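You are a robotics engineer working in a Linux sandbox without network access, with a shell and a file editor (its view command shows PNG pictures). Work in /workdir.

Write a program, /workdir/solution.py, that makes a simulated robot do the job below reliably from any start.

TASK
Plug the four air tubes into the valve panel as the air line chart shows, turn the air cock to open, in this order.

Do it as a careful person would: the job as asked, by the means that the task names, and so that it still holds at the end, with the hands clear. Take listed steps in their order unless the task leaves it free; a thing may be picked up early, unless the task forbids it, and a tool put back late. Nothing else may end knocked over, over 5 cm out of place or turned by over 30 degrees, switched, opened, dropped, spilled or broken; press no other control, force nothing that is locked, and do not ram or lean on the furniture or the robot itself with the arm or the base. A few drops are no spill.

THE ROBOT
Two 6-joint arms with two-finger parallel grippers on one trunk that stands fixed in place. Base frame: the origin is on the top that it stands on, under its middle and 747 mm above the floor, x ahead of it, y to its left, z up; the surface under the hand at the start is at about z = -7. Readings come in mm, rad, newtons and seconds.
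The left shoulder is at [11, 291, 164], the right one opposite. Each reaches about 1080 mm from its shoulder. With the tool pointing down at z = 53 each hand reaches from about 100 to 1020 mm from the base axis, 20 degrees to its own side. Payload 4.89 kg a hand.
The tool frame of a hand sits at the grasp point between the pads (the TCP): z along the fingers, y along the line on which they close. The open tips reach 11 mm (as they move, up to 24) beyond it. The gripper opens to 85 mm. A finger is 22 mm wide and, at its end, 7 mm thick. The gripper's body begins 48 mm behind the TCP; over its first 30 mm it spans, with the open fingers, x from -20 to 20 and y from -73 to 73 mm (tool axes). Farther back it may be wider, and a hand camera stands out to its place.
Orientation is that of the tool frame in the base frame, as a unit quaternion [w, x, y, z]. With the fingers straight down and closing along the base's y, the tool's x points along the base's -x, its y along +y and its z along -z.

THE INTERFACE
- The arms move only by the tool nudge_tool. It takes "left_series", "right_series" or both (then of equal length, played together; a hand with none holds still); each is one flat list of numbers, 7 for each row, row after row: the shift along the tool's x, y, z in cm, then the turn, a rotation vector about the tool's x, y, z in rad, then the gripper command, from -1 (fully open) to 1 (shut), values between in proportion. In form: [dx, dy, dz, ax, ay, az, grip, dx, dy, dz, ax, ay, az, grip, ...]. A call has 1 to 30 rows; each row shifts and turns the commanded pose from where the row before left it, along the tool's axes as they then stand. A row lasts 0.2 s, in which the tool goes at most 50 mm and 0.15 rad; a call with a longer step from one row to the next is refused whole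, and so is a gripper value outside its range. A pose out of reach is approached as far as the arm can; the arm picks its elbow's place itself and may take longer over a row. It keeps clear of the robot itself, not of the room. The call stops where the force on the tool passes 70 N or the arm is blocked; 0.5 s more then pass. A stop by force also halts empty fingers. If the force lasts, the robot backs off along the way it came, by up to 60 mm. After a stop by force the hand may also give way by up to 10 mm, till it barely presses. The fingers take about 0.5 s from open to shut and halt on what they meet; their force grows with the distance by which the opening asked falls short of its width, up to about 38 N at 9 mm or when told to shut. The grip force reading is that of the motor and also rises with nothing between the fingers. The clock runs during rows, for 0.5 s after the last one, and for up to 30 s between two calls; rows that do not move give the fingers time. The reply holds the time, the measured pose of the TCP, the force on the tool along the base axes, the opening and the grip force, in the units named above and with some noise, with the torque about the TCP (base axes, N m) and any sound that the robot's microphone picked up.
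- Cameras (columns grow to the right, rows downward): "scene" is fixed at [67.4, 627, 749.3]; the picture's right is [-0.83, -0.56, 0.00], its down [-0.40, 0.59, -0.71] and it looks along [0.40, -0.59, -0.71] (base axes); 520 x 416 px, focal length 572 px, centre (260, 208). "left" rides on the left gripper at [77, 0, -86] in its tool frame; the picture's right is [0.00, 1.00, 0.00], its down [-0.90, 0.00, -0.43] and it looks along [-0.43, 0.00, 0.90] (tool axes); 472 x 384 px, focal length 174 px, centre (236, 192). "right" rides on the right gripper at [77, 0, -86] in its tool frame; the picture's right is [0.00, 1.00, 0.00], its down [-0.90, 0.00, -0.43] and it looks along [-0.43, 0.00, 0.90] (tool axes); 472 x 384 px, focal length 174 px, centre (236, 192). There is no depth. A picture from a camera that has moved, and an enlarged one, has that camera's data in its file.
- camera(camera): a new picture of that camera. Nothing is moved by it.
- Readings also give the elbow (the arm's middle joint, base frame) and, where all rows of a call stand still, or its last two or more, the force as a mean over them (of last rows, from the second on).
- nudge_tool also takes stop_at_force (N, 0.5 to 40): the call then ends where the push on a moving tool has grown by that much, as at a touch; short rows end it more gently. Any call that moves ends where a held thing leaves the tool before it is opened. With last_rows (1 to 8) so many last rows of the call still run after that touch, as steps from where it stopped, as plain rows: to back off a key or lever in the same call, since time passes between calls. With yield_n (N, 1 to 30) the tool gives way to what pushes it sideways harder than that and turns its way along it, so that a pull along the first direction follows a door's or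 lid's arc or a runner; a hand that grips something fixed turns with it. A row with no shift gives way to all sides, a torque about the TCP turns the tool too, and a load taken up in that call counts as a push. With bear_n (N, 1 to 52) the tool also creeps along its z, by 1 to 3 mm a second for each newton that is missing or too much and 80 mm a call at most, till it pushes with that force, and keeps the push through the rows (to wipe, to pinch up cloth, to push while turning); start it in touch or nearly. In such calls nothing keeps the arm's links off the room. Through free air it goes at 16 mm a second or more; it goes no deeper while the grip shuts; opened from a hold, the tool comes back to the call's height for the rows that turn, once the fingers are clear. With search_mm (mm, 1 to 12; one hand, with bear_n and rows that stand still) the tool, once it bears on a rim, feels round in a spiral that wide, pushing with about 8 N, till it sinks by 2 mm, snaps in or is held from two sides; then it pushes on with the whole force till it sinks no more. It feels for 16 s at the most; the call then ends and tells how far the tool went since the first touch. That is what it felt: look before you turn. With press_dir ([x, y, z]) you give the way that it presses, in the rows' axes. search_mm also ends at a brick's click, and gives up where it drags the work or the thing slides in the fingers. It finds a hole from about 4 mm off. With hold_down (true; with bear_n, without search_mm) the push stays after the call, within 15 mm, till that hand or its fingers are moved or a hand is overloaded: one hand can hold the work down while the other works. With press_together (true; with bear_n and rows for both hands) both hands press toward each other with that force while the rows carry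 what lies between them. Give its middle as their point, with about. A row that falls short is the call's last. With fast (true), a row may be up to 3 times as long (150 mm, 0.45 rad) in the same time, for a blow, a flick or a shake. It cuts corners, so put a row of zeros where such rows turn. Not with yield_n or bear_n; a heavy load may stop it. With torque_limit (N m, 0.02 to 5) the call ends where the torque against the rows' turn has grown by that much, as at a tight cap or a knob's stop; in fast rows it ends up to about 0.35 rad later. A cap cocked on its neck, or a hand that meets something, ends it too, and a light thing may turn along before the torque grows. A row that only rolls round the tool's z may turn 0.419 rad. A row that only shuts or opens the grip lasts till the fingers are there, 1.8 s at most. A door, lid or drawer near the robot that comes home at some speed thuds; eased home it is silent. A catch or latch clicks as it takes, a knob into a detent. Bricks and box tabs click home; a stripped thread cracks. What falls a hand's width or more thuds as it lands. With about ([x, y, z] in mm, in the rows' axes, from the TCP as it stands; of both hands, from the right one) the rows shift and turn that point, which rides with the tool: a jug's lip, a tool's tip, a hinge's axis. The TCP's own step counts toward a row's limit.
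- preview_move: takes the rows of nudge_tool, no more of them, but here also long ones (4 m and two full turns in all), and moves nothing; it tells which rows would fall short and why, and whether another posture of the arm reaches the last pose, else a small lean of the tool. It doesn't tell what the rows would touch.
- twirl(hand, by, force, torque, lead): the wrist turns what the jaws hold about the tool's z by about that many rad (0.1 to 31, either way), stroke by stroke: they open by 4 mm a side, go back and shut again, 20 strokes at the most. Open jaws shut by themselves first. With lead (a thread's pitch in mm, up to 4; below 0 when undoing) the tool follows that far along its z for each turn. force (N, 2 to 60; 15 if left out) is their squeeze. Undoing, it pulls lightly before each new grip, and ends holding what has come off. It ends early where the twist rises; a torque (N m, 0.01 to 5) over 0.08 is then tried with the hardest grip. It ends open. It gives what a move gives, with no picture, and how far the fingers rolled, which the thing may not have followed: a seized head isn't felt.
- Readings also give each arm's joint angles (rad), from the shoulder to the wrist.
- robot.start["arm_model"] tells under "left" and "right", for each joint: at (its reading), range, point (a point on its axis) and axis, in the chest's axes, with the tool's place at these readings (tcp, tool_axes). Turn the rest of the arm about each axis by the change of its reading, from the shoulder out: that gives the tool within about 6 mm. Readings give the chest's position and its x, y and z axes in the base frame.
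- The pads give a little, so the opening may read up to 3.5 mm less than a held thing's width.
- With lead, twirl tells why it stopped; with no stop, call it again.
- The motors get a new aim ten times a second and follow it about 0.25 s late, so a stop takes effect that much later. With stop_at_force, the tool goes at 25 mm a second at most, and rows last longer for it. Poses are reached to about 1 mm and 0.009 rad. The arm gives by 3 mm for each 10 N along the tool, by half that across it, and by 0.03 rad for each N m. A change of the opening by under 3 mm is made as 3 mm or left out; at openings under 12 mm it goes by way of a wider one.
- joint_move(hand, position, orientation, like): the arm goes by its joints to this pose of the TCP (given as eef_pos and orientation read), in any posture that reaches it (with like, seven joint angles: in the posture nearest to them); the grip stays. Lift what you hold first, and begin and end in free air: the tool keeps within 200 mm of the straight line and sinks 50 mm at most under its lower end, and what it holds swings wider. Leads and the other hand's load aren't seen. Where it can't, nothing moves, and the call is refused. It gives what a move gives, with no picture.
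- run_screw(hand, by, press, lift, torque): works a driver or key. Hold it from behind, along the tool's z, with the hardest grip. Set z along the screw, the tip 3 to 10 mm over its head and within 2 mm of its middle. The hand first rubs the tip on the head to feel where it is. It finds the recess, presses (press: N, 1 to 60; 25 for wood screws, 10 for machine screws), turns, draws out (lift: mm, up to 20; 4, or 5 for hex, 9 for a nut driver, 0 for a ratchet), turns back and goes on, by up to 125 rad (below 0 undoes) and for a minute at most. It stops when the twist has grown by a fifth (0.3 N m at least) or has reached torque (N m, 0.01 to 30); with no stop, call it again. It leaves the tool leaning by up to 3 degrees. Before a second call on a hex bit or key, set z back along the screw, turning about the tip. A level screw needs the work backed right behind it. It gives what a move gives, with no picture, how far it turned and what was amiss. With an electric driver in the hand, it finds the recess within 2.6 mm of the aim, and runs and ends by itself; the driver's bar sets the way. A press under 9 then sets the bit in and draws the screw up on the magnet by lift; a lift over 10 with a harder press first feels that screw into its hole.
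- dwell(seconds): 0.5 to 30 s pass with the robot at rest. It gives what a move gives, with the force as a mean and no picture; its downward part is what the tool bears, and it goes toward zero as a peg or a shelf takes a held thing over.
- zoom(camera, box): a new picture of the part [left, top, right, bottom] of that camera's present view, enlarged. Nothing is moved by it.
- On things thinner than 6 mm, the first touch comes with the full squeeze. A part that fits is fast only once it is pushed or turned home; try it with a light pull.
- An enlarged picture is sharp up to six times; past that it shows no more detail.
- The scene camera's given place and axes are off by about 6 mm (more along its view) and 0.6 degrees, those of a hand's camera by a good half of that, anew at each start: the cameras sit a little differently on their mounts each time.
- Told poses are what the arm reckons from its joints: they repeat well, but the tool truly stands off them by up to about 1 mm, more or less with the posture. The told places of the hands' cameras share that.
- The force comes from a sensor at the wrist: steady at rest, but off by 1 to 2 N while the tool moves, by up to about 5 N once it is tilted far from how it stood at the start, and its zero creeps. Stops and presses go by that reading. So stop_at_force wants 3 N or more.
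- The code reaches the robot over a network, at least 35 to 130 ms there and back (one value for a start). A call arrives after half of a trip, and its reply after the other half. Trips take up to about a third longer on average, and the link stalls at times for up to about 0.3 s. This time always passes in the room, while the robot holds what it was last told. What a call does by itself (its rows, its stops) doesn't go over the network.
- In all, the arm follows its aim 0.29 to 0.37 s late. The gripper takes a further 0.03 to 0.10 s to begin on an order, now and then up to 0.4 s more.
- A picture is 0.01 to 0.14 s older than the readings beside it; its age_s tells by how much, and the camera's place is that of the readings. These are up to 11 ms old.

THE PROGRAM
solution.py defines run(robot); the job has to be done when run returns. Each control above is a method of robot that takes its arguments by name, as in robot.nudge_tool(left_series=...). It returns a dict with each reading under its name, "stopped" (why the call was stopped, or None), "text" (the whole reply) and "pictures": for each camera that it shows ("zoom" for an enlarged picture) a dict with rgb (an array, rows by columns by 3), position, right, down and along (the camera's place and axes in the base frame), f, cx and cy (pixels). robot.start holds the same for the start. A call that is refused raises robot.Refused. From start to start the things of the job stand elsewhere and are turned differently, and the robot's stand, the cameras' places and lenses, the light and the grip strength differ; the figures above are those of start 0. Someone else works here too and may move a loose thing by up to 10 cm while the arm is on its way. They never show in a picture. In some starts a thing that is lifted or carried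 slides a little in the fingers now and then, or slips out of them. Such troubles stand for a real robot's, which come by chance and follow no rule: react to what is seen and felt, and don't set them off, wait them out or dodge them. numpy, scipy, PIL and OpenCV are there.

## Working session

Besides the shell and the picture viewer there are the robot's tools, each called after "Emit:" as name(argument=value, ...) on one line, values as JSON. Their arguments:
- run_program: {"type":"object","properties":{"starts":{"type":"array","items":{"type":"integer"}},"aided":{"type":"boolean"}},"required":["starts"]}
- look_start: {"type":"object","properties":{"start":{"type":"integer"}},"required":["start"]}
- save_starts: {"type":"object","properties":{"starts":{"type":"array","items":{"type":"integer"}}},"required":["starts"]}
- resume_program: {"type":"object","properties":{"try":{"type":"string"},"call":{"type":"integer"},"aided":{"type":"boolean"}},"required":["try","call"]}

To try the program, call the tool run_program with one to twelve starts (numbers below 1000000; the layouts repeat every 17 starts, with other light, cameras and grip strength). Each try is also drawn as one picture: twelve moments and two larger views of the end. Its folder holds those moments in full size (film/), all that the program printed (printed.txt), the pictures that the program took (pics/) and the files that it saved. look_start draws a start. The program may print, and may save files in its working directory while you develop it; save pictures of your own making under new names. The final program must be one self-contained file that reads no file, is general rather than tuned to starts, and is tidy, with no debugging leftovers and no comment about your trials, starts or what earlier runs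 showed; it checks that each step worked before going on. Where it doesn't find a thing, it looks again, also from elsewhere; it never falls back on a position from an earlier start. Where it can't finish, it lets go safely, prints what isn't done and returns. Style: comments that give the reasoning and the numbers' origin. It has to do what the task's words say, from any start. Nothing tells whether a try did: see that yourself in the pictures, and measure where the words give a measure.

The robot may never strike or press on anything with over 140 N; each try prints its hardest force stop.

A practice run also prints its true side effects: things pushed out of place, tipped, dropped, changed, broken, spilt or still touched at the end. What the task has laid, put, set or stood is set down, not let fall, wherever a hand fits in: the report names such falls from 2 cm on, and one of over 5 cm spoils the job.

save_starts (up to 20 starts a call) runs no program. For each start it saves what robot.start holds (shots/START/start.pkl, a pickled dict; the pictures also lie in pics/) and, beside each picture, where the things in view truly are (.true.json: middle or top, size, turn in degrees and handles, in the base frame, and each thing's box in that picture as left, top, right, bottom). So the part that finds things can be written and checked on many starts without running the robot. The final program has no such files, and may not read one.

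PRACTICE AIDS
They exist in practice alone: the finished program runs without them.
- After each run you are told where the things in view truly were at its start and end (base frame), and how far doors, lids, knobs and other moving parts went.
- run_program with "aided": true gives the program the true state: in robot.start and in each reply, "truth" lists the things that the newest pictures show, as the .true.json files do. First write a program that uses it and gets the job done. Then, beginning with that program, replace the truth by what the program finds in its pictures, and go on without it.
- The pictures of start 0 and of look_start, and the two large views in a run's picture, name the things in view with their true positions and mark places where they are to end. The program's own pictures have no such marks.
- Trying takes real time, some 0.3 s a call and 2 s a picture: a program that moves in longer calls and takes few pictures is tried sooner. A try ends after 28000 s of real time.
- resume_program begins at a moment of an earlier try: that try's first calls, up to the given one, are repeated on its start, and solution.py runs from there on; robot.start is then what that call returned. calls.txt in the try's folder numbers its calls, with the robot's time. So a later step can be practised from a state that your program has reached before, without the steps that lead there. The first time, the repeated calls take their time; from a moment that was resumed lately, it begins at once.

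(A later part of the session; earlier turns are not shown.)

```bash
cd /workdir && ls && cat build.sh && wc -l src/*.py && cat src/p1_body.py
```

```text
__pycache__
build.sh
cocks.pkl
dump.py
e1.py
e2.py
e3.py
e4.py
e5.py
e6.py
ed.py
kin_test.py
meas.py
mo.py
mont.py
off.py
pics
rep.py
runs
shots
solution.py
src
src_v1
src_v2
start0
t_c2.py
t_chart.py
t_cock.py
t_col.py
t_feas.py
t_kin.py
t_land.py
t_mask.py
t_plan.py
t_plug.py
t_prev.py
t_surv.py
t_wall.py
t_wall0.py
t_x.py
tri1.py
truths.py
v
walls.pkl
xlib.py
#!/bin/sh
cat src/p[0-9]_*.py "$@" > solution.py && python -m py_compile solution.py
     6 src/dev_aid.py
    24 src/dev_log.py
    33 src/dev_note.py
    11 src/dev_resume.py
   179 src/p1_body.py
   389 src/p2_room.py
   119 src/p3_panel.py
    64 src/p4_chart.py
    72 src/p5_plug.py
   190 src/p6_sight.py
    34 src/p7_cock.py
   189 src/p8_plan.py
   446 src/p9_job.py
    53 src/x_lay.py
    24 src/x_prev.py
    14 src/x_pull.py
  1847 total
"""Plug the four air tubes into the valve panel as the chart shows, then open the air cock.

The plugs lie flat and the ports face up.  So each plug is gripped with the fingers
at 45 degrees to its axis: the hand leans 45 degrees one way to pick it up and 45
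degrees the other way to push it in, and never has to lie level near the table.
One arm works at a time, the other waits at its side.

Lengths are in mm, angles in degrees, forces in N, unless a name or comment says otherwise.
"""
import itertools
from collections import namedtuple

import cv2
import numpy as np
from scipy import ndimage
from scipy.optimize import least_squares
from scipy.spatial import cKDTree
from scipy.spatial.distance import cdist
from scipy.spatial.transform import Rotation

UP = np.array([0.0, 0.0, 1.0])


class Setback(Exception):
    """A step did not work; the caller looks again and has another go."""


# --------------------------------------------------------------------------- geometry

# p: the TCP; R: the tool's axes as columns.  Both may be stacks of many poses.
Pose = namedtuple("Pose", "p R")
FINGERS_DOWN = np.diag([-1.0, 1.0, -1.0])


def unit(v):
    v = np.asarray(v, float)
    return v / np.linalg.norm(v, axis=-1, keepdims=True)


def wrap(angle):
    return (angle + 180.0) % 360.0 - 180.0


def bearing(v):
    return np.degrees(np.arctan2(v[..., 1], v[..., 0]))


def level(angle):
    """The level unit vector with this bearing."""
    a = np.radians(angle)
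    return np.stack([np.cos(a), np.sin(a), np.zeros_like(a)], -1)


def turn(axis, angle):
    return Rotation.from_rotvec(unit(axis) * np.radians(angle)).as_matrix()


def attitude(yaw, pitch=0.0, roll=0.0):
    """Tool axes.  At yaw 0 the camera is on the robot's side of the hand; a positive
    pitch swings the fingers to the camera's side, which puts the camera on top."""
    angles = np.stack(np.broadcast_arrays(yaw, roll, pitch), -1)
    return Rotation.from_euler("ZXY", angles, degrees=True).as_matrix() @ FINGERS_DOWN


def shifted(pose, offset):
    return Pose(pose.p + offset, pose.R)


def stacked(poses):
    return Pose(np.array([q.p for q in poses]), np.array([q.R for q in poses]))


def box_distance(points, low, high):
    """Signed distance from points to an axis-parallel box."""
    d = np.maximum(low - points, points - high)
    return np.linalg.norm(np.maximum(d, 0), axis=-1) + np.minimum(d.max(-1), 0)


def segment_distance(points, a, b):
    t = np.clip(((points - a) * (b - a)).sum(-1) / ((b - a) ** 2).sum(-1), 0, 1)
    return np.linalg.norm(points - a - t[..., None] * (b - a), axis=-1)


# --------------------------------------------------------------------------- the arm

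# Link lengths and offsets, as robot.start["arm_model"] gives them.
UPPER_ARM, FOREARM, WRIST_ASIDE, WRIST_LINK, WRIST_TO_TCP = 425.0, 392.0, 134.0, 100.0, 242.0
CAMERA_AT = np.array([77.0, 0.0, -86.0])
CAMERA_AXES = np.array([[0, 1, 0], [-0.9028, 0, -0.43], [-0.43, 0, 0.9028]])  # right, down, along
FULL_GAP = 85.0
PAD_HALF_WIDTH, PAD_THICKNESS = 11.0, 7.0


def tip_reach(gap):
    """How far the fingertips stand beyond the TCP: 24 shut, 11 open, on an arc between."""
    return 24.0 - 13.0 * (gap / FULL_GAP) ** 3


def hand_balls(gap):
    """Balls (x, y, z, radius; tool frame) that cover the gripper and its camera."""
    tip, half = tip_reach(gap), gap / 2
    balls = [(0, 0, -72, 36), (0, 0, -100, 41), (0, 0, -130, 42), (77, 0, -86, 26), (52, 0, -104, 22)]
    for s in (-1, 1):
        balls += [(x, s * (half + 3.5), tip - z, 4) for x in (-7, 0, 7) for z in (4, 12)]
        balls += [(0, s * (half + 6), tip - 24, 12), (0, s * (half + 11), tip - 42, 14),
                  (0, s * (0.7 * half + 24), tip - 62, 18), (0, s * (0.3 * half + 40), -62, 20)]
    return np.array(balls, float)


class Arm:
    """Kinematics of one arm in its usual posture (elbow up), for stacks of poses."""

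    ELBOW, WRIST, HAND = 7, 14, 22

    def __init__(self, name, start):
        self.name = name
        self.side = 1.0 if name == "left" else -1.0
        model = start["arm_model"][name]
        self.base = np.array(start["chest position"]) + model["point"][0]
        self.limits = np.delete(np.degrees(model["range"]), 2, axis=0)  # the third joint is a dummy

    def solve(self, pose):
        """Joint angles (nan out of reach) and the joints' places."""
        x, z = pose.R[..., 0], pose.R[..., 2]
        wrist = pose.p - WRIST_TO_TCP * z
        out = wrist - self.base
        with np.errstate(invalid="ignore"):
            heading = bearing(out) + self.side * np.degrees(
                np.arcsin(WRIST_ASIDE / np.hypot(out[..., 0], out[..., 1])))
            ahead, across = level(heading), level(heading + 90)
            link = unit(np.cross(z, across))
            knuckle = wrist - WRIST_LINK * link
            r, h = ((knuckle - self.base) * ahead).sum(-1), knuckle[..., 2] - self.base[2]
            bend = np.arccos((r * r + h * h - UPPER_ARM ** 2 - FOREARM ** 2) / (2 * UPPER_ARM * FOREARM))
        lift = np.arctan2(r, h) - np.arctan2(FOREARM * np.sin(bend), UPPER_ARM + FOREARM * np.cos(bend))
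        joints = np.degrees(np.stack([
            -self.side * np.radians(heading), lift, bend,
            lift + bend - np.arctan2(-link[..., 2], (link * ahead).sum(-1)),
            np.arccos(np.clip(-self.side * (z * across).sum(-1), -1, 1)),
            self.side * np.arctan2((np.cross(link, x) * z).sum(-1), -(link * x).sum(-1))], -1))
        inward = -self.side * across
        elbow = self.base + UPPER_ARM * (np.sin(lift)[..., None] * ahead + np.cos(lift)[..., None] * UP)
        places = dict(shoulder=self.base + 138 * inward, upper_end=elbow + 138 * inward, elbow=elbow,
                      fore_end=knuckle - WRIST_ASIDE * inward, knuckle=knuckle, wrist=wrist,
                      inward=inward, link=link, z=z, heading=heading)
        return joints, places

    def slack(self, joints):
        """Degrees to the nearest joint limit; negative beyond it or out of reach."""
        room = np.minimum(joints - self.limits[:, 0], self.limits[:, 1] - joints).min(-1)
        return np.nan_to_num(room, nan=-90.0)

    def balls(self, pose, gap):
        """Joint angles, the joints' places, and the centres and radii of balls that cover
        the arm from the shoulder out; ELBOW, WRIST and HAND are the first balls of these parts."""
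        joints, at = self.solve(pose)
        links = [(at["shoulder"] + t / 6 * (at["upper_end"] - at["shoulder"]), 58 if t else 80) for t in range(7)]
        links += [(at["elbow"] + t * (at["fore_end"] - at["elbow"]), 50) for t in np.linspace(0, 0.85, 7)]
        links += [(at["fore_end"] + d * at["inward"], 48) for d in (-12, 55)]
        links += [(at["knuckle"] + d * at[way], 45) for d, way in ((12, "inward"), (-18, "link"), (50, "link"))]
        links += [(at["wrist"] + d * at["z"], 45) for d in (-20, 30, 75)]
        hand = hand_balls(gap)
        centres = np.concatenate([np.stack([centre for centre, _ in links], -2),
                                  pose.p[..., None, :] + hand[:, :3] @ np.swapaxes(pose.R, -1, -2)], -2)
        return joints, at, centres, np.concatenate([[radius for _, radius in links], hand[:, 3]])

    def angles(self, pose):
        """Yaw, pitch and roll, the yaw unwrapped so that the last joint never crosses its stop."""
        yaw, roll, pitch = Rotation.from_matrix(pose.R @ FINGERS_DOWN).as_euler("ZXY", degrees=True).T
        joints, at = self.solve(pose)
        near = np.nan_to_num(self.side * joints[..., 5] + at["heading"])
        return np.array([near + wrap(yaw - near), pitch, roll])

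    def between(self, a, b, step=40.0, twist=7.5):
        """Poses from a (left out) to b, straight in place and angles, one for each row."""
        start, end = self.angles(a), self.angles(b)
        n = max(np.linalg.norm(b.p - a.p) / step, np.linalg.norm(end - start) / twist, 1)
        t = np.linspace(0, 1, int(np.ceil(n)) + 1)[1:, None]
        return Pose(a.p + t * (b.p - a.p), attitude(*(start + t * (end - start)).T))
```

```bash
cd /workdir && cat src/p2_room.py
```

```text
# --------------------------------------------------------------------------- the room

class Panel:
    """The valve panel.  Its own frame: x toward the chart, y along the row toward port A,
    z up, origin amid the mouths of ports 1 to 4.  The sizes were measured in close
    pictures of a panel with a port pitch of 35.4; `scale` fits them to the one at hand."""

    PORTS = {"A": (11.8, 190.2), "B": (11.8, 116.2), "1": (0, 53.1), "2": (0, 17.7),
             "3": (0, -17.7), "4": (0, -53.1), "C": (11.8, -116.2), "D": (11.8, -190.2)}
    MOUTH_HEIGHT = 51.8     # of all ports, over the table
    RING_RADIUS = 4.6       # the bright rim of a port's bore
    COCK = (45.5, -276.1, -7.0)     # where the lever meets its axis
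    LEVER = (17.0, 62.0)    # the red sleeve, from the axis
    PLATE = ((-44, -331, -60), (68, 254, -46))
    BLOCK = ((-15, -75, -50), (57, 75, -19))
    CYLINDERS = (((-3, 101, -50), (28, 200, -18)), ((-3, -200, -50), (28, -101, -18)))
    FITTINGS = (((30, -65, -20), (55, 65, -3)),         # solenoids
                ((4, 200, -38), (20, 230, -22)), ((4, -230, -38), (20, -200, -22)))     # rods
    SUPPLY = (((41, -260, -40), (51, -75, -28)),        # pipe
              ((34, -298, -50), (57, -254, -3)), ((-20, -282, -11), (46, -270, -3)))    # cock, lever

    def __init__(self, origin, yaw, scale=1.0, port_shifts=np.zeros((8, 2))):
        self.origin, self.yaw, self.scale = np.array(origin, float), yaw, scale
        self.axes = turn(UP, yaw)
        self.ports = {name: self.place((*(at + shift), 0))
                      for (name, at), shift in zip(self.PORTS.items(), port_shifts)}

    def place(self, local):
        return self.origin + self.scale * np.asarray(local, float) @ self.axes.T

    def local(self, points):
        return (points - self.origin) @ self.axes / self.scale

    def solids(self, boxes, margin):
        return [self.place(list(itertools.product(*zip(np.subtract(low, margin), np.add(high, margin)))))
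                for low, high in boxes]

    def distance(self, points):
        q = self.local(points)
        boxes = [self.PLATE, self.BLOCK, *self.CYLINDERS, *self.FITTINGS, *self.SUPPLY]
        boxes += [((x - 8, y - 8, -20), (x + 8, y + 8, 0)) for x, y in self.PORTS.values()]
        return self.scale * np.min([box_distance(q, *np.array(b, float)) for b in boxes], 0)


class Chart:
    """The chart, a board that leans back on a foot.  Its own frame: x into it, y to the left along
    its face, z up, origin on the table amid its front edge; sizes are parts of its width."""

    HEIGHT, RIDGE = 0.632, 0.365

    def __init__(self, origin, yaw, width):
        self.origin, self.yaw, self.width = np.array(origin, float), yaw, width
        self.axes = turn(UP, yaw)
        self.marks = {}     # colour: points of its patch in the legend

    def on_face(self, left, up):
        """The point of the face this far left of its middle and this far up it (0 to 1)."""
        left, up = np.broadcast_arrays(left, up)
        return self.origin + self.width * np.stack([self.RIDGE * up, left, self.HEIGHT * up], -1) @ self.axes.T

    def distance(self, points):
        q = (points - self.origin) @ self.axes
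        face = q @ unit([-self.HEIGHT, 0, self.RIDGE])
        d = np.stack([np.maximum(face, -q[..., 0]), np.abs(q[..., 1]) - self.width / 2,
                      q[..., 2] - self.HEIGHT * self.width], -1)
        return np.linalg.norm(np.maximum(d, 0), axis=-1) + np.minimum(d.max(-1), 0)


class Room:
    """What the arms must keep clear of, as far as it is known yet."""

    def __init__(self):
        self.table = -5.0       # the robot stands on it, on plates of about this height
        self.walls = []
        self.panel = None
        self.chart = None
        self.seated = {}        # port name: colour of the plug in it

    def fixed_distance(self, points):
        """To the trunk (post, head and mast), the walls, the next work place and the chart."""
        distances = [segment_distance(points, np.zeros(3), 170 * UP) - 50,
                     np.linalg.norm(points - [35, 0, 130], axis=-1) - 35,
                     segment_distance(points, 170 * UP, np.array([-330.0, 0, 900])) - 32]
        # The walls stand some 20 mm behind the line at which the bench hides them.
        distances += [far + 10 - points @ outward for outward, far in self.walls]
        if self.panel:
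            distances.append(box_distance(self.panel.local(points), np.array([60.0, 580, -99]), np.array([900.0, 2000, 250])))
        # Until it is found, the chart is somewhere beyond the tubes, and lower than the hands start.
        distances.append(self.chart.distance(points) if self.chart else
                         box_distance(points, np.array([340.0, -900, -50]), np.array([1200.0, 900, 290])))
        return np.min(distances, 0)

    def floor(self, point):
        """The height of what fingers meet beside a plug at this point: the table, or the panel's plate."""
        low, high = np.array(Panel.PLATE, float)
        on_plate = box_distance(self.panel.local(point)[:2], low[:2], high[:2]) < 22
        return self.panel.place(high)[2] if on_plate else self.table

    def low_distance(self, points):
        """To the table and the panel."""
        d = points[..., 2] - self.table
        return d if self.panel is None else np.minimum(d, self.panel.distance(points))

    def arch_distance(self, points):
        """To the space in which the tubes that are plugged in may stand."""
        if not self.seated:
            return np.full(points.shape[:-1], np.inf)
        along = [Panel.PORTS[name][1] for name in self.seated]
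        return box_distance(self.panel.local(points), np.array([-70, min(along) - 25, -50]),
                            np.array([35, max(along) + 25, 175]))


# --------------------------------------------------------------------------- pictures

class Picture:
    """A picture with its camera, whose mount can be corrected afterwards."""

    def __init__(self, data, hand):
        self.rgb, self.f, self.hand, self.gap = data["rgb"], data["f"], hand, hand.gap
        self.centre = np.array([data["cx"], data["cy"]]) - 0.5  # cx and cy count from a pixel's edge
        self.told_at = np.array(data["position"], float)
        self.told_axes = np.array([data["right"], data["down"], data["along"]], float)
        R = self.told_axes.T @ CAMERA_AXES
        self.tool = Pose(self.told_at - R @ CAMERA_AT, R)
        self.remount(hand.mount)

    def remount(self, mount):
        """mount: the camera's shift (mm) and turn (degrees) on the hand, in the tool's axes."""
        self.at = self.told_at + self.tool.R @ mount[:3]
        self.axes = Rotation.from_rotvec(self.tool.R @ np.radians(mount[3:])).apply(self.told_axes)
        return self

    def project(self, points):
        q = (points - self.at) @ self.axes.T
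        return self.centre + self.f * q[..., :2] / np.maximum(q[..., 2:], 1.0)

    def ray(self, pixels):
        q = (np.asarray(pixels, float) - self.centre) / self.f
        return unit(np.concatenate([q, np.ones_like(q[..., :1])], -1) @ self.axes)

    def on_level(self, pixels, z):
        ray = self.ray(pixels)
        return self.at + ray * (z - self.at[2]) / ray[..., 2:]

    def sample(self, image, points, outside=0.0):
        """The image's values where these points appear."""
        uv = self.project(points).astype(np.float32)
        rows = uv if uv.ndim == 3 else uv.reshape(1, -1, 2)
        values = cv2.remap(image, rows, None, cv2.INTER_LINEAR, borderMode=cv2.BORDER_CONSTANT,
                           borderValue=(outside,) * 4)
        return values.reshape(uv.shape[:-1] + image.shape[2:])

    def shade(self, solids):
        """True where any of these convex solids, each given by its corners, appears."""
        mask = np.zeros(self.rgb.shape[:2], np.uint8)
        for corners in solids:
            uv = np.clip(self.project(np.array(corners, float)), -3e4, 3e4)
            cv2.fillConvexPoly(mask, cv2.convexHull(np.round(uv).astype(np.int32)), 1)
        return mask > 0

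    def unhidden(self):
        """True where the hand's own fingers and body are not in the way."""
        tip, half = tip_reach(self.gap), self.gap / 2
        parts = [[(x, y, z) for x in (-22, 22) for y in (-45, 45) for z in (-47, -75)]]
        for s in (-1, 1):
            parts.append([(x, s * y, z) for x in (-12, 12) for y, z in
                          ((half - 1, tip + 1), (half + 9, tip + 1), (half - 1, tip - 45), (half + 18, tip - 45))])
            parts.append([(x, s * y, z) for x in (-20, 20) for y, z in
                          ((half, tip - 40), (half + 30, tip - 36), (0.3 * half, -70), (78, -70))])
        return ~self.shade(self.tool.p + np.array(corners, float) @ self.tool.R.T for corners in parts)


def level_grid(centre, half_x, half_y, step, axes=np.eye(3)):
    """Points of a level rectangle, rows along the first axis and columns along the second."""
    x, y = np.meshgrid(np.arange(-half_x, half_x + step / 2, step),
                       np.arange(-half_y, half_y + step / 2, step), indexing="ij")
    return centre + x[..., None] * axes[:, 0] + y[..., None] * axes[:, 1]


# --------------------------------------------------------------------------- moving a hand

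LEASH = 345.0   # a tube is about 360 long between its plugs; a held end stays this near the other


class Hand(Arm):
    """One arm with its gripper and camera."""

    def __init__(self, name, robot, readings, room):
        super().__init__(name, robot.start)
        self.robot, self.readings, self.room = robot, readings, room
        self.gap = FULL_GAP         # the opening asked for
        self.mount = np.zeros(6)
        self.other = None
        self.leash = None           # while it holds a tube's second end: the port with the first
        # It waits at its own side, high enough for the other hand to work beneath it.
        self.rest = Pose(np.array([400.0, self.side * 380, 530]), attitude(0))
        self.station = self.rest    # where it is while the other hand works

    def read(self, what):
        return np.array(self.readings[f"{self.name}_{what}"], float)

    @property
    def pose(self):
        w, x, y, z = self.read("orientation")
        return Pose(self.read("eef_pos"), Rotation.from_quat([x, y, z, w]).as_matrix())

    @property
    def opening(self):
        return float(self.read("opening"))

    def clearance(self, pose, gap=None, working=False):
        """Room to spare (mm) at each pose, beyond a safe margin; negative where it won't do.
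        A working hand may go among the tubes and put its fingertips to the table or the panel."""
        room, other = self.room, self.other
        joints, at, points, radii = self.balls(pose, max(self.opening, self.gap) if gap is None else gap)
        margin = np.where(np.arange(len(radii)) < self.HAND, 12.0, 3.0 if working else 20.0)
        low_margin = np.where(working & (radii < 15), -np.inf, margin)
        spare = np.minimum(room.fixed_distance(points) - margin, room.low_distance(points) - low_margin)
        if not working:
            spare[..., self.ELBOW:] = np.minimum(spare, room.arch_distance(points))[..., self.ELBOW:]
        # The arm's own links, as thick as the robot's controller takes them to be.
        shoulder, upper_end, elbow, fore_end = (
            at[k][..., None, :] for k in ("shoulder", "upper_end", "elbow", "fore_end"))
        for first, a, b, radius in ((self.WRIST, shoulder, upper_end, 82), (self.WRIST, shoulder, self.base, 90),
                                    (self.HAND, elbow, fore_end, 62),
                                    *((self.WRIST, arm.base * [1, 1, 0], arm.base, 85) for arm in (self, other))):
            spare[..., first:] = np.minimum(spare[..., first:], segment_distance(points[..., first:, :], a, b) - radius)
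        _, _, centres, sizes = other.balls(other.station, FULL_GAP)
        apart = cdist(points.reshape(-1, 3), centres[sizes > 10]) - sizes[sizes > 10]
        spare = np.minimum(spare, apart.min(1).reshape(spare.shape) - 28)
        spare = np.nan_to_num((spare - radii).min(-1), nan=-300)
        if self.leash is not None:
            spare = np.minimum(spare, LEASH - np.linalg.norm(pose.p - self.leash, axis=-1))
        # A degree of room in a joint is counted as 3 mm, and 4 degrees are kept in hand.
        return np.minimum(spare, 3 * (self.slack(joints) - 4))

    def routes(self, start, goal):
        """Those of some simple ways (straight, or by a few high points) that are clear, the shortest
        first.  Ways that may brush the standing tubes come last."""
        def raised(pose, z, angles=None):
            R = pose.R if angles is None else attitude(*angles)
            return Pose(np.array([*pose.p[:2], max(z, pose.p[2])]), R)

        def length(way):
            return sum(len(self.between(a, b).p) for a, b in zip([start] + way, way))

        def clear(a, b, working):
            poses = self.between(a, b, 20, 6)
            # Near its ends a way may be as tight as the ends themselves are.
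            return np.all(self.clearance(poses, working=working) >= np.min([
                np.minimum(8 * working, tight - 2 + 0.15 * np.linalg.norm(poses.p - p, axis=-1))
                for p, tight in zip(ends.p, tightness[working])], 0))

        ends = stacked([start, goal])
        tightness = {working: self.clearance(ends, working=working) for working in (False, True)}
        yaws = self.angles(start)[0], self.angles(goal)[0]
        ways = [[]]
        for z in (140, 240, 340, 420):
            if z > ends.p[:, 2].min():
                ways += [[raised(start, z)], [raised(goal, z)], [raised(start, z), raised(goal, z)]]
            ways.append([raised(start, z, (yaws[0], 0, 0)), raised(goal, z, (yaws[1], 0, 0))])
            for x, y in ((330, 0), (380, 250 * self.side), (420, -100 * self.side)):
                hub = Pose(np.array([x, y, z], float), attitude(np.mean(yaws)))
                ways += [[hub], [raised(start, z), hub, raised(goal, z)]]
        brushing = []
        for way in sorted((w + [goal] for w in ways), key=length):
            if all(clear(a, b, True) for a, b in zip([start] + way, way)):
                if all(clear(a, b, False) for a, b in zip([start] + way, way)):
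                    yield way
                else:
                    brushing.append(way)
        yield from sorted(brushing, key=lambda way: -len(way))

    def rows(self, goals, step, twist):
        """Rows of a shift (mm) and a turn (rad) in the tool's axes that lead straight through these poses."""
        rows, now = [], self.pose
        for goal in goals:
            for p, R in zip(*self.between(now, goal, step, twist)):
                rows.append([*((p - now.p) @ now.R), *Rotation.from_matrix(now.R.T @ R).as_rotvec()])
                now = Pose(p, R)
        return rows

    def series(self, rows):
        grip = np.clip(1 - 2 * self.gap / FULL_GAP, -1, 1)
        return {f"{self.name}_series": [float(v) for row in rows for v in (*np.divide(row[:3], 10), *row[3:], grip)]}

    def send(self, rows, **options):
        """Play these rows, 30 to a call; gives the last reply."""
        for i in range(0, len(rows), 30):
            reply = self.robot.nudge_tool(**self.series(rows[i:i + 30]), **options)
            self.readings.update(reply)
            if reply["stopped"] or "out of reach" in reply["text"]:
                break
        return reply

    def move(self, *goals, step=40.0, twist=7.5, **options):
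        """Go straight through these poses; step and twist are those of a row (0.2 s)."""
        return self.send(self.rows(goals, step, twist), **options)

    def in_reach(self, *goals):
        """Whether the robot itself would go through these poses.  A preview takes 30 rows, but long ones."""
        coarse = (self.rows(goals, 40 * k, 7.5 * k) for k in (1, 1.5, 2, 3, 5, 100))
        rows = next(rows for rows in coarse if len(rows) <= 30)
        return "fall short" not in self.robot.preview_move(**self.series(rows))["text"]

    def off_by(self, goal):
        """How far the tool is from a pose, a degree counted as a millimetre."""
        now = self.pose
        return max(np.linalg.norm(goal.p - now.p), np.degrees(Rotation.from_matrix(now.R.T @ goal.R).magnitude()))

    def reach(self, *goals, within=3.0, **options):
        """Move, and make sure that the hand has arrived.  If it is stopped, it backs off the way it came."""
        way = [self.pose, *goals]
        reply = self.move(*goals, **options)
        if not reply["stopped"] and within < self.off_by(goals[-1]) < 25:
            reply = self.move(goals[-1], step=10)
        if "blocked" in (reply["stopped"] or ""):
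            trail = way[:1] + [Pose(*pose) for a, b in zip(way, goals) for pose in zip(*self.between(a, b))]
            self.move(trail[max(0, np.argmin([self.off_by(pose) for pose in trail]) - 2)], step=20)
        if reply["stopped"] or self.off_by(goals[-1]) > max(within, 3.0):
            raise Setback(f"the {self.name} hand did not arrive: {reply['stopped'] or 'it fell short'}")

    def way_to(self, goal, *onward):
        """A clear way to the goal, and from there straight through any further poses; or None."""
        ways = (way + list(onward) for way in itertools.islice(self.routes(self.pose, goal), 5))
        return next((way for way in ways if self.in_reach(*way)), None)

    def travel(self, goal, *onward, **options):
        way = self.way_to(goal, *onward)
        if way is None:
            raise Setback(f"no clear way for the {self.name} hand")
        self.reach(*way, **options)

    def set_gap(self, gap):
        self.gap = gap
        return self.send([[0] * 6])

    def choose_rest(self):
        """As far out as the walls allow.  The shoulder turns with the arm, and must not stand over the ports."""
        rests = stacked([Pose(np.array([x, self.side * y, 530]), attitude(0))
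                         for x, y in np.linspace((400, 380), (480, 180), 11)])
        spare = self.clearance(rests) - 5
        if self.room.panel:
            _, at = self.solve(rests)
            row = (self.room.panel.place((6, y, 0)) * [1, 1, 0] for y in (-210, 210))
            housing = (at["shoulder"] + np.multiply.outer([-40, 30], at["inward"])) * [1, 1, 0]
            spare = np.minimum(spare, segment_distance(housing, *row).min(0) - 90)
        best = np.argmax(np.minimum(spare, 0))
        self.rest = self.station = Pose(rests.p[best], rests.R[best])

    def park(self):
        if self.off_by(self.rest) > 10:
            self.travel(self.rest, within=10)

    def snap(self, target=None, half=None):
        """A picture: all of the view, or as much as shows `half` mm above and below the target."""
        if target is None:
            return Picture(self.robot.camera(camera=self.name)["pictures"][self.name], self)
        lens, pose = self.robot.start["pictures"][self.name], self.pose
        q = CAMERA_AXES @ ((target - pose.p) @ pose.R - CAMERA_AT - self.mount[:3])
        size = np.array(lens["rgb"].shape[1::-1])
        reach = size / 2 * np.clip(lens["f"] * half / q[2] / (size[1] / 2), 1 / 6, 0.9)
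        middle = np.clip([lens["cx"], lens["cy"]] + lens["f"] * q[:2] / q[2], reach, size - reach)
        box = [int(round(v)) for v in (*(middle - reach), *(middle + reach))]
        return Picture(self.robot.zoom(camera=self.name, box=box)["pictures"]["zoom"], self)

    @staticmethod
    def eye_pose(eye, target, yaw, inward):
        """The pose with the camera at `eye` that has the target `inward` degrees from the tool's z,
        toward the fingers.  The fingertips are at 31, the picture's upper edge at -22."""
        sight = unit(target - eye)
        top = unit(-level(yaw) + (level(yaw) @ sight) * sight)
        c, s = np.cos(np.radians(inward)), np.sin(np.radians(inward))
        x, z = c * top - s * sight, c * sight + s * top
        R = np.column_stack([x, np.cross(z, x), z])
        return Pose(eye - R @ CAMERA_AT, R)

    def go_to_first(self, poses):
        """Go to the first of these poses that is clear and can be reached; tells whether there was one."""
        poses = list(poses)
        spare = self.clearance(stacked(poses))
        for pose in [q for q, s in zip(poses, spare) if s > 0][:6]:
            way = self.way_to(pose)
            if way:
                self.reach(*way, within=10)
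                return True
        return False
```

```bash
cd /workdir && cat src/p9_job.py | head -420
```

```text
# --------------------------------------------------------------------------- the job

STILL = [[0] * 6] * 3
LEVER_GAP = 26.0    # 8 mm to spare on each side of the lever
OPEN_ENOUGH = 86.0  # its angle is read to about a degree


class Job:
    def __init__(self, robot):
        self.robot, self.room, self.readings = robot, Room(), dict(robot.start)
        self.hands = [Hand(name, robot, self.readings, self.room) for name in ("left", "right")]
        self.hands[0].other, self.hands[1].other = self.hands[::-1]
        self.hand = self.hands[0]   # whose turn it is
        self.wiring = self.planner = None
        self.failures = 0           # of the step at hand, in a row
        self.trail = []             # the poses by which a held plug has left the table
        self.cock_open = False

    def persist(self, step, tries):
        """Do a step; after a setback let go and begin it anew."""
        for self.failures in range(tries):
            try:
                return step()
            except (Setback, self.robot.Refused) as setback:
                note("SETBACK", setback)
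                self.let_go()
                if self.failures == tries - 1:
                    raise Setback(setback) from None

    def take_turn(self, hand):
        """Make way for this hand."""
        hand.other.park()
        self.hand = hand
        return hand

    # ---- getting to know the place

    def rise(self):
        """Straight up from wherever the hands start, over all that stands on the table, then out to
        rest, as far as the walls allow.  The right hand looks for them before and after it rises."""
        room = self.room
        room.walls = find_walls(self.hands[1].snap(), room.table)
        for hand in self.hands:
            hand.reach(Pose(np.array([*hand.pose.p[:2], hand.rest.p[2]]), hand.pose.R), within=10)
        room.walls = room.walls or find_walls(self.hands[1].snap(), room.table)
        self.settle()

    def settle(self):
        for hand in (self.hand, self.hand.other):
            hand.choose_rest()
            hand.park()

    def find_panel(self):
        for hand, eye in ((self.hands[0], (260, 30, 470)), (self.hands[1], (260, -60, 520)),
                          (self.hands[0], (330, 200, 560))):
            self.take_turn(hand)
            eye = np.array(eye, float)
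            if hand.go_to_first(hand.eye_pose(eye, eye * [1, 1, 0], yaw, 0) for yaw in (0, 20, -20)):
                self.room.panel = find_plate(hand.snap(), self.room.table)
                if self.room.panel:
                    return
        raise Setback("the valve panel was not found")

    def find_chart(self):
        """The chart stands beyond the tubes and faces the panel."""
        panel = self.room.panel
        target = panel.place((330, 0, 40))
        for hand, aside in itertools.product((self.hand, self.hand.other), (0, -110, 110)):
            self.take_turn(hand)
            eye = panel.place((60, aside, 400))
            if hand.go_to_first(hand.eye_pose(eye, target, panel.yaw + yaw, 5) for yaw in (0, 20, -20)):
                picture = hand.snap(target, 300)
                found = read_chart(picture, self.room)
                if found:
                    self.room.chart, self.wiring = found
                    return
        raise Setback("the air line chart was not found")

    def sight_ports(self, hand, names, yaw, lean, reach):
        """Look at these ports between the open fingers, the sight leaning toward the camera's
        side.  Gives (picture, port name, pixel) for each bore that shows within `reach` of its place."""
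        panel = self.room.panel
        target = np.mean([panel.ports[name] for name in names], 0)
        poses = []
        for distance, swing, part in itertools.product((190, 220, 300), (0, 20, -20, 40, -40), (1, 0.5)):
            way = panel.yaw + yaw + swing
            sight = np.cos(np.radians(part * lean)) * UP - np.sin(np.radians(part * lean)) * level(way)
            poses.append(hand.eye_pose(target + distance * sight, target, way, 22))
        if not hand.go_to_first(poses):
            return []
        picture = hand.snap(target, 80)
        rings = [(picture, name, find_ring(picture, panel.ports[name], reach, panel.scale)) for name in names]
        return [ring for ring in rings if ring[2] is not None]

    def measure_ports(self):
        """Place the ports to a fraction of a mm.  A camera sits some mm off its told place, so
        each hand looks from several sides, which tells its mount apart from the ports' places."""
        sightings, good = [], []

        def look(names, yaw, lean):
            sightings.extend(self.sight_ports(self.hand, names, self.hand.side * yaw, lean, 13))
            if sightings:
                self.room.panel, misses = fit_panel(self.room.panel, sightings, self.hands)
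                good[:] = [(picture.hand, name) for (picture, name, _), miss in zip(sightings, misses) if miss < 1]
                note("ports", len(sightings), len(good), misses.max().round(2), misses.mean().round(2), self.room.panel.scale.round(3))

        for hand, cylinder in zip(self.hands, ("AB", "CD")):
            self.take_turn(hand)
            for view in (("1234", 50, 0), ("1234", -20, -18), ("1234", -95, 15), (cylinder, -130, 10), ("1234", -170, 35)):
                look(*view)
            for yaw, names in itertools.product((-60, 10, 80), ("1234", cylinder)):
                if any((hand, name) not in good for name in names):
                    look(names, yaw, 0)
        if len({name for _, name in good}) < len(Panel.PORTS):
            raise Setback("not all ports were seen")
        self.room.table = self.room.panel.origin[2] - Panel.MOUTH_HEIGHT * self.room.panel.scale
        self.settle()

    # ---- finding plugs

    def survey(self):
        """Sights of the table between the panel and the chart from two places; after a setback, from others."""
        hand, panel = self.hand, self.room.panel
        hand.gap = FULL_GAP
        ahead, eyes = [(170, ((110, 110, 400), (220, -110, 380))), (130, ((230, 200, 380), (100, -200, 400))),
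                       (60, ((30, 40, 400), (280, -40, 380)))][self.failures % 3]
        pictures = []
        for eye in sorted(map(panel.place, eyes), key=lambda e: np.linalg.norm(e - hand.pose.p)):
            target = panel.place((170, panel.local(eye)[1], -50))
            if hand.go_to_first(hand.eye_pose(eye + rise * UP, target, panel.yaw + yaw, 4)
                                for rise in (0, 60) for yaw in (0, 20, -20)):
                pictures += [hand.snap(panel.place((ahead, aside, -50)), 400 - ahead) for aside in (210, -210)]
        if not pictures:
            self.take_turn(hand.other)
            raise Setback("no hand can get over the tubes")
        if not chart_in_place(self.room.chart, pictures):
            note("NOTE chart not in place")
            self.find_chart()
        return [Sight(picture, self.room) for picture in pictures]

    def loose_plugs(self, sights):
        wanted = {colour: len(self.planner.free_ports(colour)) for colour in COLOURS}
        return [plug for colour, n in wanted.items() if n for plug, _ in find_plugs(sights, colour)[:n]]

    def look_closely(self, move):
        """Measure the plug from the side and from between the fingers.  Ends just over it."""
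        hand, plug, grip = move.hand, move.plug, move.grip
        yaw, panel, out = hand.angles(grip)[0], self.room.panel, plug.way_out(grip.R)
        views = [np.cos(lean) * UP + side * np.sin(lean) * level(yaw + 90)
                 for lean in np.radians([30, 18]) for side in (1, -1)]
        # The panel should be neither in front of the plug nor behind it.
        views.sort(key=lambda v: -min(9, panel.distance(plug.centre + np.outer(np.arange(-20, 70, 5), v)).min()))
        hand.gap = FULL_GAP
        sights = []
        if hand.go_to_first(hand.eye_pose(plug.centre + distance * view, plug.centre, yaw + swing, 15)
                            for view in views for distance in (260, 320) for swing in (0, 30, -30)):
            sights.append(Sight(hand.snap(plug.centre, 50), self.room))
        hand.gap = PICK_GAP
        hand.travel(shifted(grip, 60 * out), shifted(grip, 25 * out))
        sights.append(Sight(hand.snap(plug.centre, 42), self.room))
        found, fit = fit_plug(plug, sights, any_way=False)
        if fit < 0.9:
            found, fit = max([(found, fit)] + find_plugs(sights, plug.colour), key=lambda f: f[1])
        note("close", round(fit, 2), (found.centre - plug.centre).round(1), round(crowding(found, sights), 2), TRUTH(found))
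        if fit < 0.78 or sights[-1].filled(found) < 0.7:
            raise Setback(f"the {plug.colour} plug is not where it was seen")
        return found

    # ---- plugging in

    def pick(self, move):
        """Shut the fingers on the plug; gives it in the tool's frame."""
        hand, plug, grip = move.hand, move.plug, move.grip
        out = plug.way_out(grip.R)
        over = shifted(grip, 16 * out)
        if hand.off_by(over) > 20:
            hand.reach(shifted(hand.pose, 25 * UP), shifted(grip, 50 * out), step=20)
        hand.reach(over, step=10, twist=4, within=0.8)
        # A plug that lies flat is taken as low as can be: down to the table, then just off it.
        flat = lowest_fingertip(grip) < self.room.floor(plug.centre) + 2
        for _ in range(3):
            touch = hand.move(shifted(grip, -5 * flat * out), step=2, stop_at_force=5)["stopped"]
            note("descent", bool(touch), flat, round((hand.pose.p - grip.p) @ out, 1))
            # To drag a plug aside, its upper half is enough.
            if not touch or (hand.pose.p - grip.p) @ out < (7.0 if move.place else 2.2):
                break
            # A finger stands on a tube beside the plug: opening sweeps that tube aside.
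            hand.set_gap(PICK_GAP + 22)
            hand.reach(over, step=10)
            hand.set_gap(PICK_GAP)
        else:
            raise Setback(f"the fingers find no room beside the {plug.colour} plug")
        if touch or flat:
            hand.move(shifted(hand.pose, 1.2 * out) if touch else grip)
        self.trail = [hand.pose]
        held = plug.in_tool(hand.pose)
        hand.set_gap(0)
        return Plug(held.colour, held.centre * [1, 0, 1], unit(held.nose * [1, 0, 1]))    # the jaws centre it

    def check_hold(self):
        if not 11.5 < self.hand.opening < 15.5:
            raise Setback(f"the {self.hand.name} hand holds no plug (opening {self.hand.opening} mm)")

    def lift(self):
        self.check_hold()
        self.hand.reach(shifted(self.hand.pose, 50 * UP), step=15)
        self.check_hold()
        self.trail.append(self.hand.pose)

    def hoist(self, held):
        """Raise a loose tube by the held end till it hangs free, moving over it so as not to drag it."""
        hand = self.hand
        tip, yaw = held.in_room(hand.pose).tip * [1, 1, 0], hand.angles(hand.pose)[0]
        if hand.go_to_first(held.carried(tip + back * level(yaw) + (self.room.table + z) * UP, yaw, 45)
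                            for z in (350, 290) for back in (170, 90, 240, 0)):
            self.trail.append(hand.pose)

    def set_down(self, goal):
        """Lower what the hand holds, let go and rise."""
        hand = self.hand
        hand.move(goal, step=5, stop_at_force=5)
        hand.leash, self.trail = None, []
        hand.set_gap(PICK_GAP + 4)
        hand.move(shifted(hand.pose, 60 * UP), step=20)

    def shift(self, move):
        """Move the held plug to its better place: just over the table if that way is free."""
        hand = self.hand
        goal = move.plug.moved(hand.pose, move.place)
        low = hand.between(hand.pose, shifted(goal, 20 * UP), 10)
        if hand.clearance(low, working=True).min() > 0 and self.room.panel.distance(low.p).min() > 10:
            hand.move(shifted(goal, 20 * UP), step=15)
        else:
            self.lift()
            hand.travel(shifted(goal, 50 * UP), step=25)
        self.set_down(goal)

    def push_home(self, held, seat):
        """Feel for the bore and push; tells whether the plug clicked in."""
        hand = self.hand
        # Push fits take up to 45 N, but much less keeps the plug from sliding in the fingers.
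        for force, search in ((32, 6), (52, 2), (52, 2)):
            if seat.p[2] - hand.pose.p[2] > Plug.NIPPLE:
                # It has slid, and the fingers stand on the collet.  The bore holds it while they grip anew.
                hand.set_gap(PICK_GAP)
                hand.move(shifted(seat, -7 * UP))
                hand.set_gap(0)
                self.check_hold()
            reply = hand.send(STILL, bear_n=force, search_mm=search, press_dir=held.nose.tolist())
            off = hand.pose.p - seat.p
            note("push", force, reply.get("heard"), reply.get(f"the {hand.name} tool went since the first touch"),
                 round(-off[2], 1), round(off @ unit(seat.R[:, 2] * [-1, -1, 0]), 1), round(off @ seat.R[:, 1], 1), (reply["stopped"] or "")[28:70])
            if "snap" in str(reply.get("heard")):
                return True
            if not 4 < -off[2] < 21 or np.hypot(*off[:2]) > 7:     # still on the rim, or beside it
                break
        return False

    def plug_in(self, move, held):
        hand, port = self.hand, move.port
        self.lift()
        if move.lay is not None:
            self.hoist(held)
            high, low = self.planner.lay(held, port, move.swing, move.lay)
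            hand.travel(high, step=30)
            self.trail.append(high)
            hand.reach(low, step=25)
        seat, start = self.planner.seat(held, port, move.swing)
        hand.travel(start, step=25)
        self.check_hold()
        hand.reach(shifted(seat, 20 * UP), shifted(seat, 6 * UP), step=15, within=0.6)
        self.check_hold()
        self.trail += [start, shifted(seat, 20 * UP)]
        HOVER(hand, held)
        if not self.push_home(held, seat):
            raise Setback(f"the {held.colour} plug did not click into port {port}")
        self.room.seated[port] = held.colour
        hand.leash, self.trail = None, []
        hand.set_gap(FREE_GAP)
        pose = hand.pose
        hand.reach(shifted(pose, -30 * pose.R[:, 2]), start, step=20)

    def let_go(self):
        """After a setback: take what the hand holds back the way it came, or else straight down, and let go."""
        hand = self.hand
        if hand.gap == 0 and hand.opening > 3 and self.trail:
            try:
                for pose in self.trail[:0:-1]:
                    hand.travel(pose, step=20, within=10)
                self.set_down(self.trail[0])
            except Setback:
                drop = stacked([shifted(hand.pose, -z * UP) for z in np.arange(0, hand.pose.p[2] - self.room.table, 5)])
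                free = np.cumprod(hand.clearance(drop, working=True) > 0).sum()
                self.set_down(shifted(hand.pose, -5 * max(free - 1, 0) * UP))
        elif hand.gap < FULL_GAP:
            hand.leash, self.trail = None, []
            hand.set_gap(LEVER_GAP)
            if hand.pose.p[2] < 150:
                hand.move(shifted(hand.pose, 20 * UP - 40 * hand.pose.R[:, 2]), step=20)

    def connect_end(self):
        """Look the table over and plug in one end of a tube, moving it to a better place first if need be."""
        for _ in range(3):
            sights = self.survey()
            plugs = self.loose_plugs(sights)
            note("seen", [(p.colour[0], *self.room.panel.local(p.centre)[:2].round().astype(int).tolist(), round(p.tilt)) for p in plugs])
            move = self.planner.next_move(plugs, sights)
            if not move:
                raise Setback("no loose plug was found where a hand can take it")
            anchor = self.planner.anchor(move.plug.colour)
            if len(self.room.seated) % 2 and not anchor and self.failures < 3:
                raise Setback("the free end of the tube that is begun was not found")
            NEXT(self, move)
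            hand = self.take_turn(move.hand)
            self.planner.misses.append(move)    # until it has worked
            move = self.planner.again(move, self.look_closely(move))
            if move.merit == -np.inf:
                raise Setback(f"no room for the {hand.name} hand at the {move.plug.colour} plug")
            held = self.pick(move)
            hand.leash = self.room.panel.ports.get(anchor)
            if move.port:
                self.plug_in(move, held)
                self.planner.misses.pop()
                return
            self.shift(move)
        raise Setback("the plugs stay where no hand can take them to their ports")

    def check_plugs(self):
        """See that each port still has its plug.  From low on the chart's side they show clear of the
        orange plate.  One that doesn't may be behind a tube: then see whether its port's bore is open."""
        hand, panel = self.hand, self.room.panel
        hand.gap = FULL_GAP
        unseen, target = dict(self.room.seated), panel.place((0, 0, 12))
        if hand.go_to_first(hand.eye_pose(panel.place((ahead, aside, 190)), target, panel.yaw + yaw, 0)
                            for ahead in (240, 210, 180) for aside in (0, 50, -50) for yaw in (0, 20, -20)):
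            picture = hand.snap(target, 200)
            maps = colour_maps(picture)
            body = level_grid(12 * UP, 7, 3, 1.0, np.column_stack([UP, panel.axes[:, 1]]))
            note("check", {port: round(float(picture.sample(maps[colour], panel.ports[port] + body).mean()), 2) for port, colour in unseen.items()})
            unseen = [port for port, colour in unseen.items()
                      if picture.sample(maps[colour], panel.ports[port] + body).mean() < 0.5]
        for port in unseen:
            note("NOTE unseen", port)
            if self.sight_ports(hand, port, 0, -30, 1.5):
                del self.room.seated[port]

    def connect_tubes(self):
        self.planner = Planner(self.room, self.hands, self.wiring)
        for _ in range(3):
            while len(self.room.seated) < len(Panel.PORTS):
                self.persist(self.connect_end, 8)
            self.persist(self.check_plugs, 2)
            if len(self.room.seated) == len(Panel.PORTS):
                return
        raise Setback("the plugs do not stay in")

    # ---- the air cock

    def see_cock(self, hand):
        """The cock's axis and its lever's angle."""
        panel = self.room.panel
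        near = panel.place(Panel.COCK)
        hand.gap = FULL_GAP
        for height in (240, 300, 360):
            if hand.go_to_first(hand.eye_pose(near + height * UP, near, panel.yaw + yaw, inward)
                                for yaw in (45, 0, 90, 135, -45, 180, -90, -135) for inward in (12, 0)):
                found = find_cock(hand.snap(near, 85), panel)
                if found:
                    return found
        raise Setback("the air cock was not found")

    def lever_grip(self, axis, angle, flip, slant):
        """The pose that holds the lever amid its sleeve.  The fingers lean in the lever's plane."""
        way = self.room.panel.yaw + angle
        R = attitude(way + 180 * flip, slant * (1 - 2 * flip))
        return Pose(axis - 45 * level(way) - 13 * R[:, 2], R)

    def best_lever_grip(self, axis, angle):
        """The hand, and its way of holding the lever, with room all the way round; after a setback, another."""
        ways = list(itertools.product(self.hands[::-1], (0, 15, 30, -15, 42), (0, 1)))
        spare = []
        for hand, slant, flip in ways:
            poses = [self.lever_grip(axis, a, flip, slant) for a in np.linspace(angle, 93, 12)]
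            sweep = abs(hand.angles(poses[-1])[0] - hand.angles(poses[0])[0])
            poses += [shifted(poses[i], 60 * UP) for i in (0, -1)]
            spare.append(min(hand.clearance(stacked(poses), LEVER_GAP, True).min(), 150 - sweep))
        order = [i for i in np.argsort(-np.minimum(spare, 6), kind="stable") if spare[i] > 0]
        note("cock", *np.round(spare).astype(int))
        if not order:
            raise Setback("neither hand has room to turn the air cock")
        return ways[order[self.failures % len(order)]]

    def open_cock(self):
        hand, _, _ = self.best_lever_grip(self.room.panel.place(Panel.COCK), 0)
        axis, angle = self.see_cock(self.take_turn(hand))
        if angle < OPEN_ENOUGH:
            hand, slant, flip = self.best_lever_grip(axis, angle)
            grip = self.lever_grip(axis, angle, flip, slant)
            self.take_turn(hand).gap = LEVER_GAP
            hand.travel(shifted(grip, 60 * UP), shifted(grip, 30 * UP))
            hand.reach(grip, step=5, stop_at_force=8)
            hand.set_gap(0)
            note("lever", hand.opening, hand.read("force"), hand.off_by(grip))
            if not 7 < hand.opening < 12:
                raise Setback("the fingers did not close on the lever")
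            # The arm gives under a stiff lever, so it is led a little past its stop at 90.
            for low, high in ((angle, max(angle, 80)), (max(angle, 80), 93)):
                r = hand.move(*(self.lever_grip(axis, a, flip, slant) for a in np.linspace(low, high, int((high - low) / 4) + 2)[1:]))
                note("turn", hand.opening, hand.read("force"), hand.read("torque"), r["stopped"], r.get("heard"))
                if r["stopped"]:
                    break
            hand.set_gap(LEVER_GAP)
            hand.reach(shifted(hand.pose, 60 * UP), step=20)
            angle = self.see_cock(hand)[1]
        note("angle", angle)
        if angle < OPEN_ENOUGH:
            raise Setback(f"the air cock stands at {angle:.0f} of 90 degrees")
        self.cock_open = True
```

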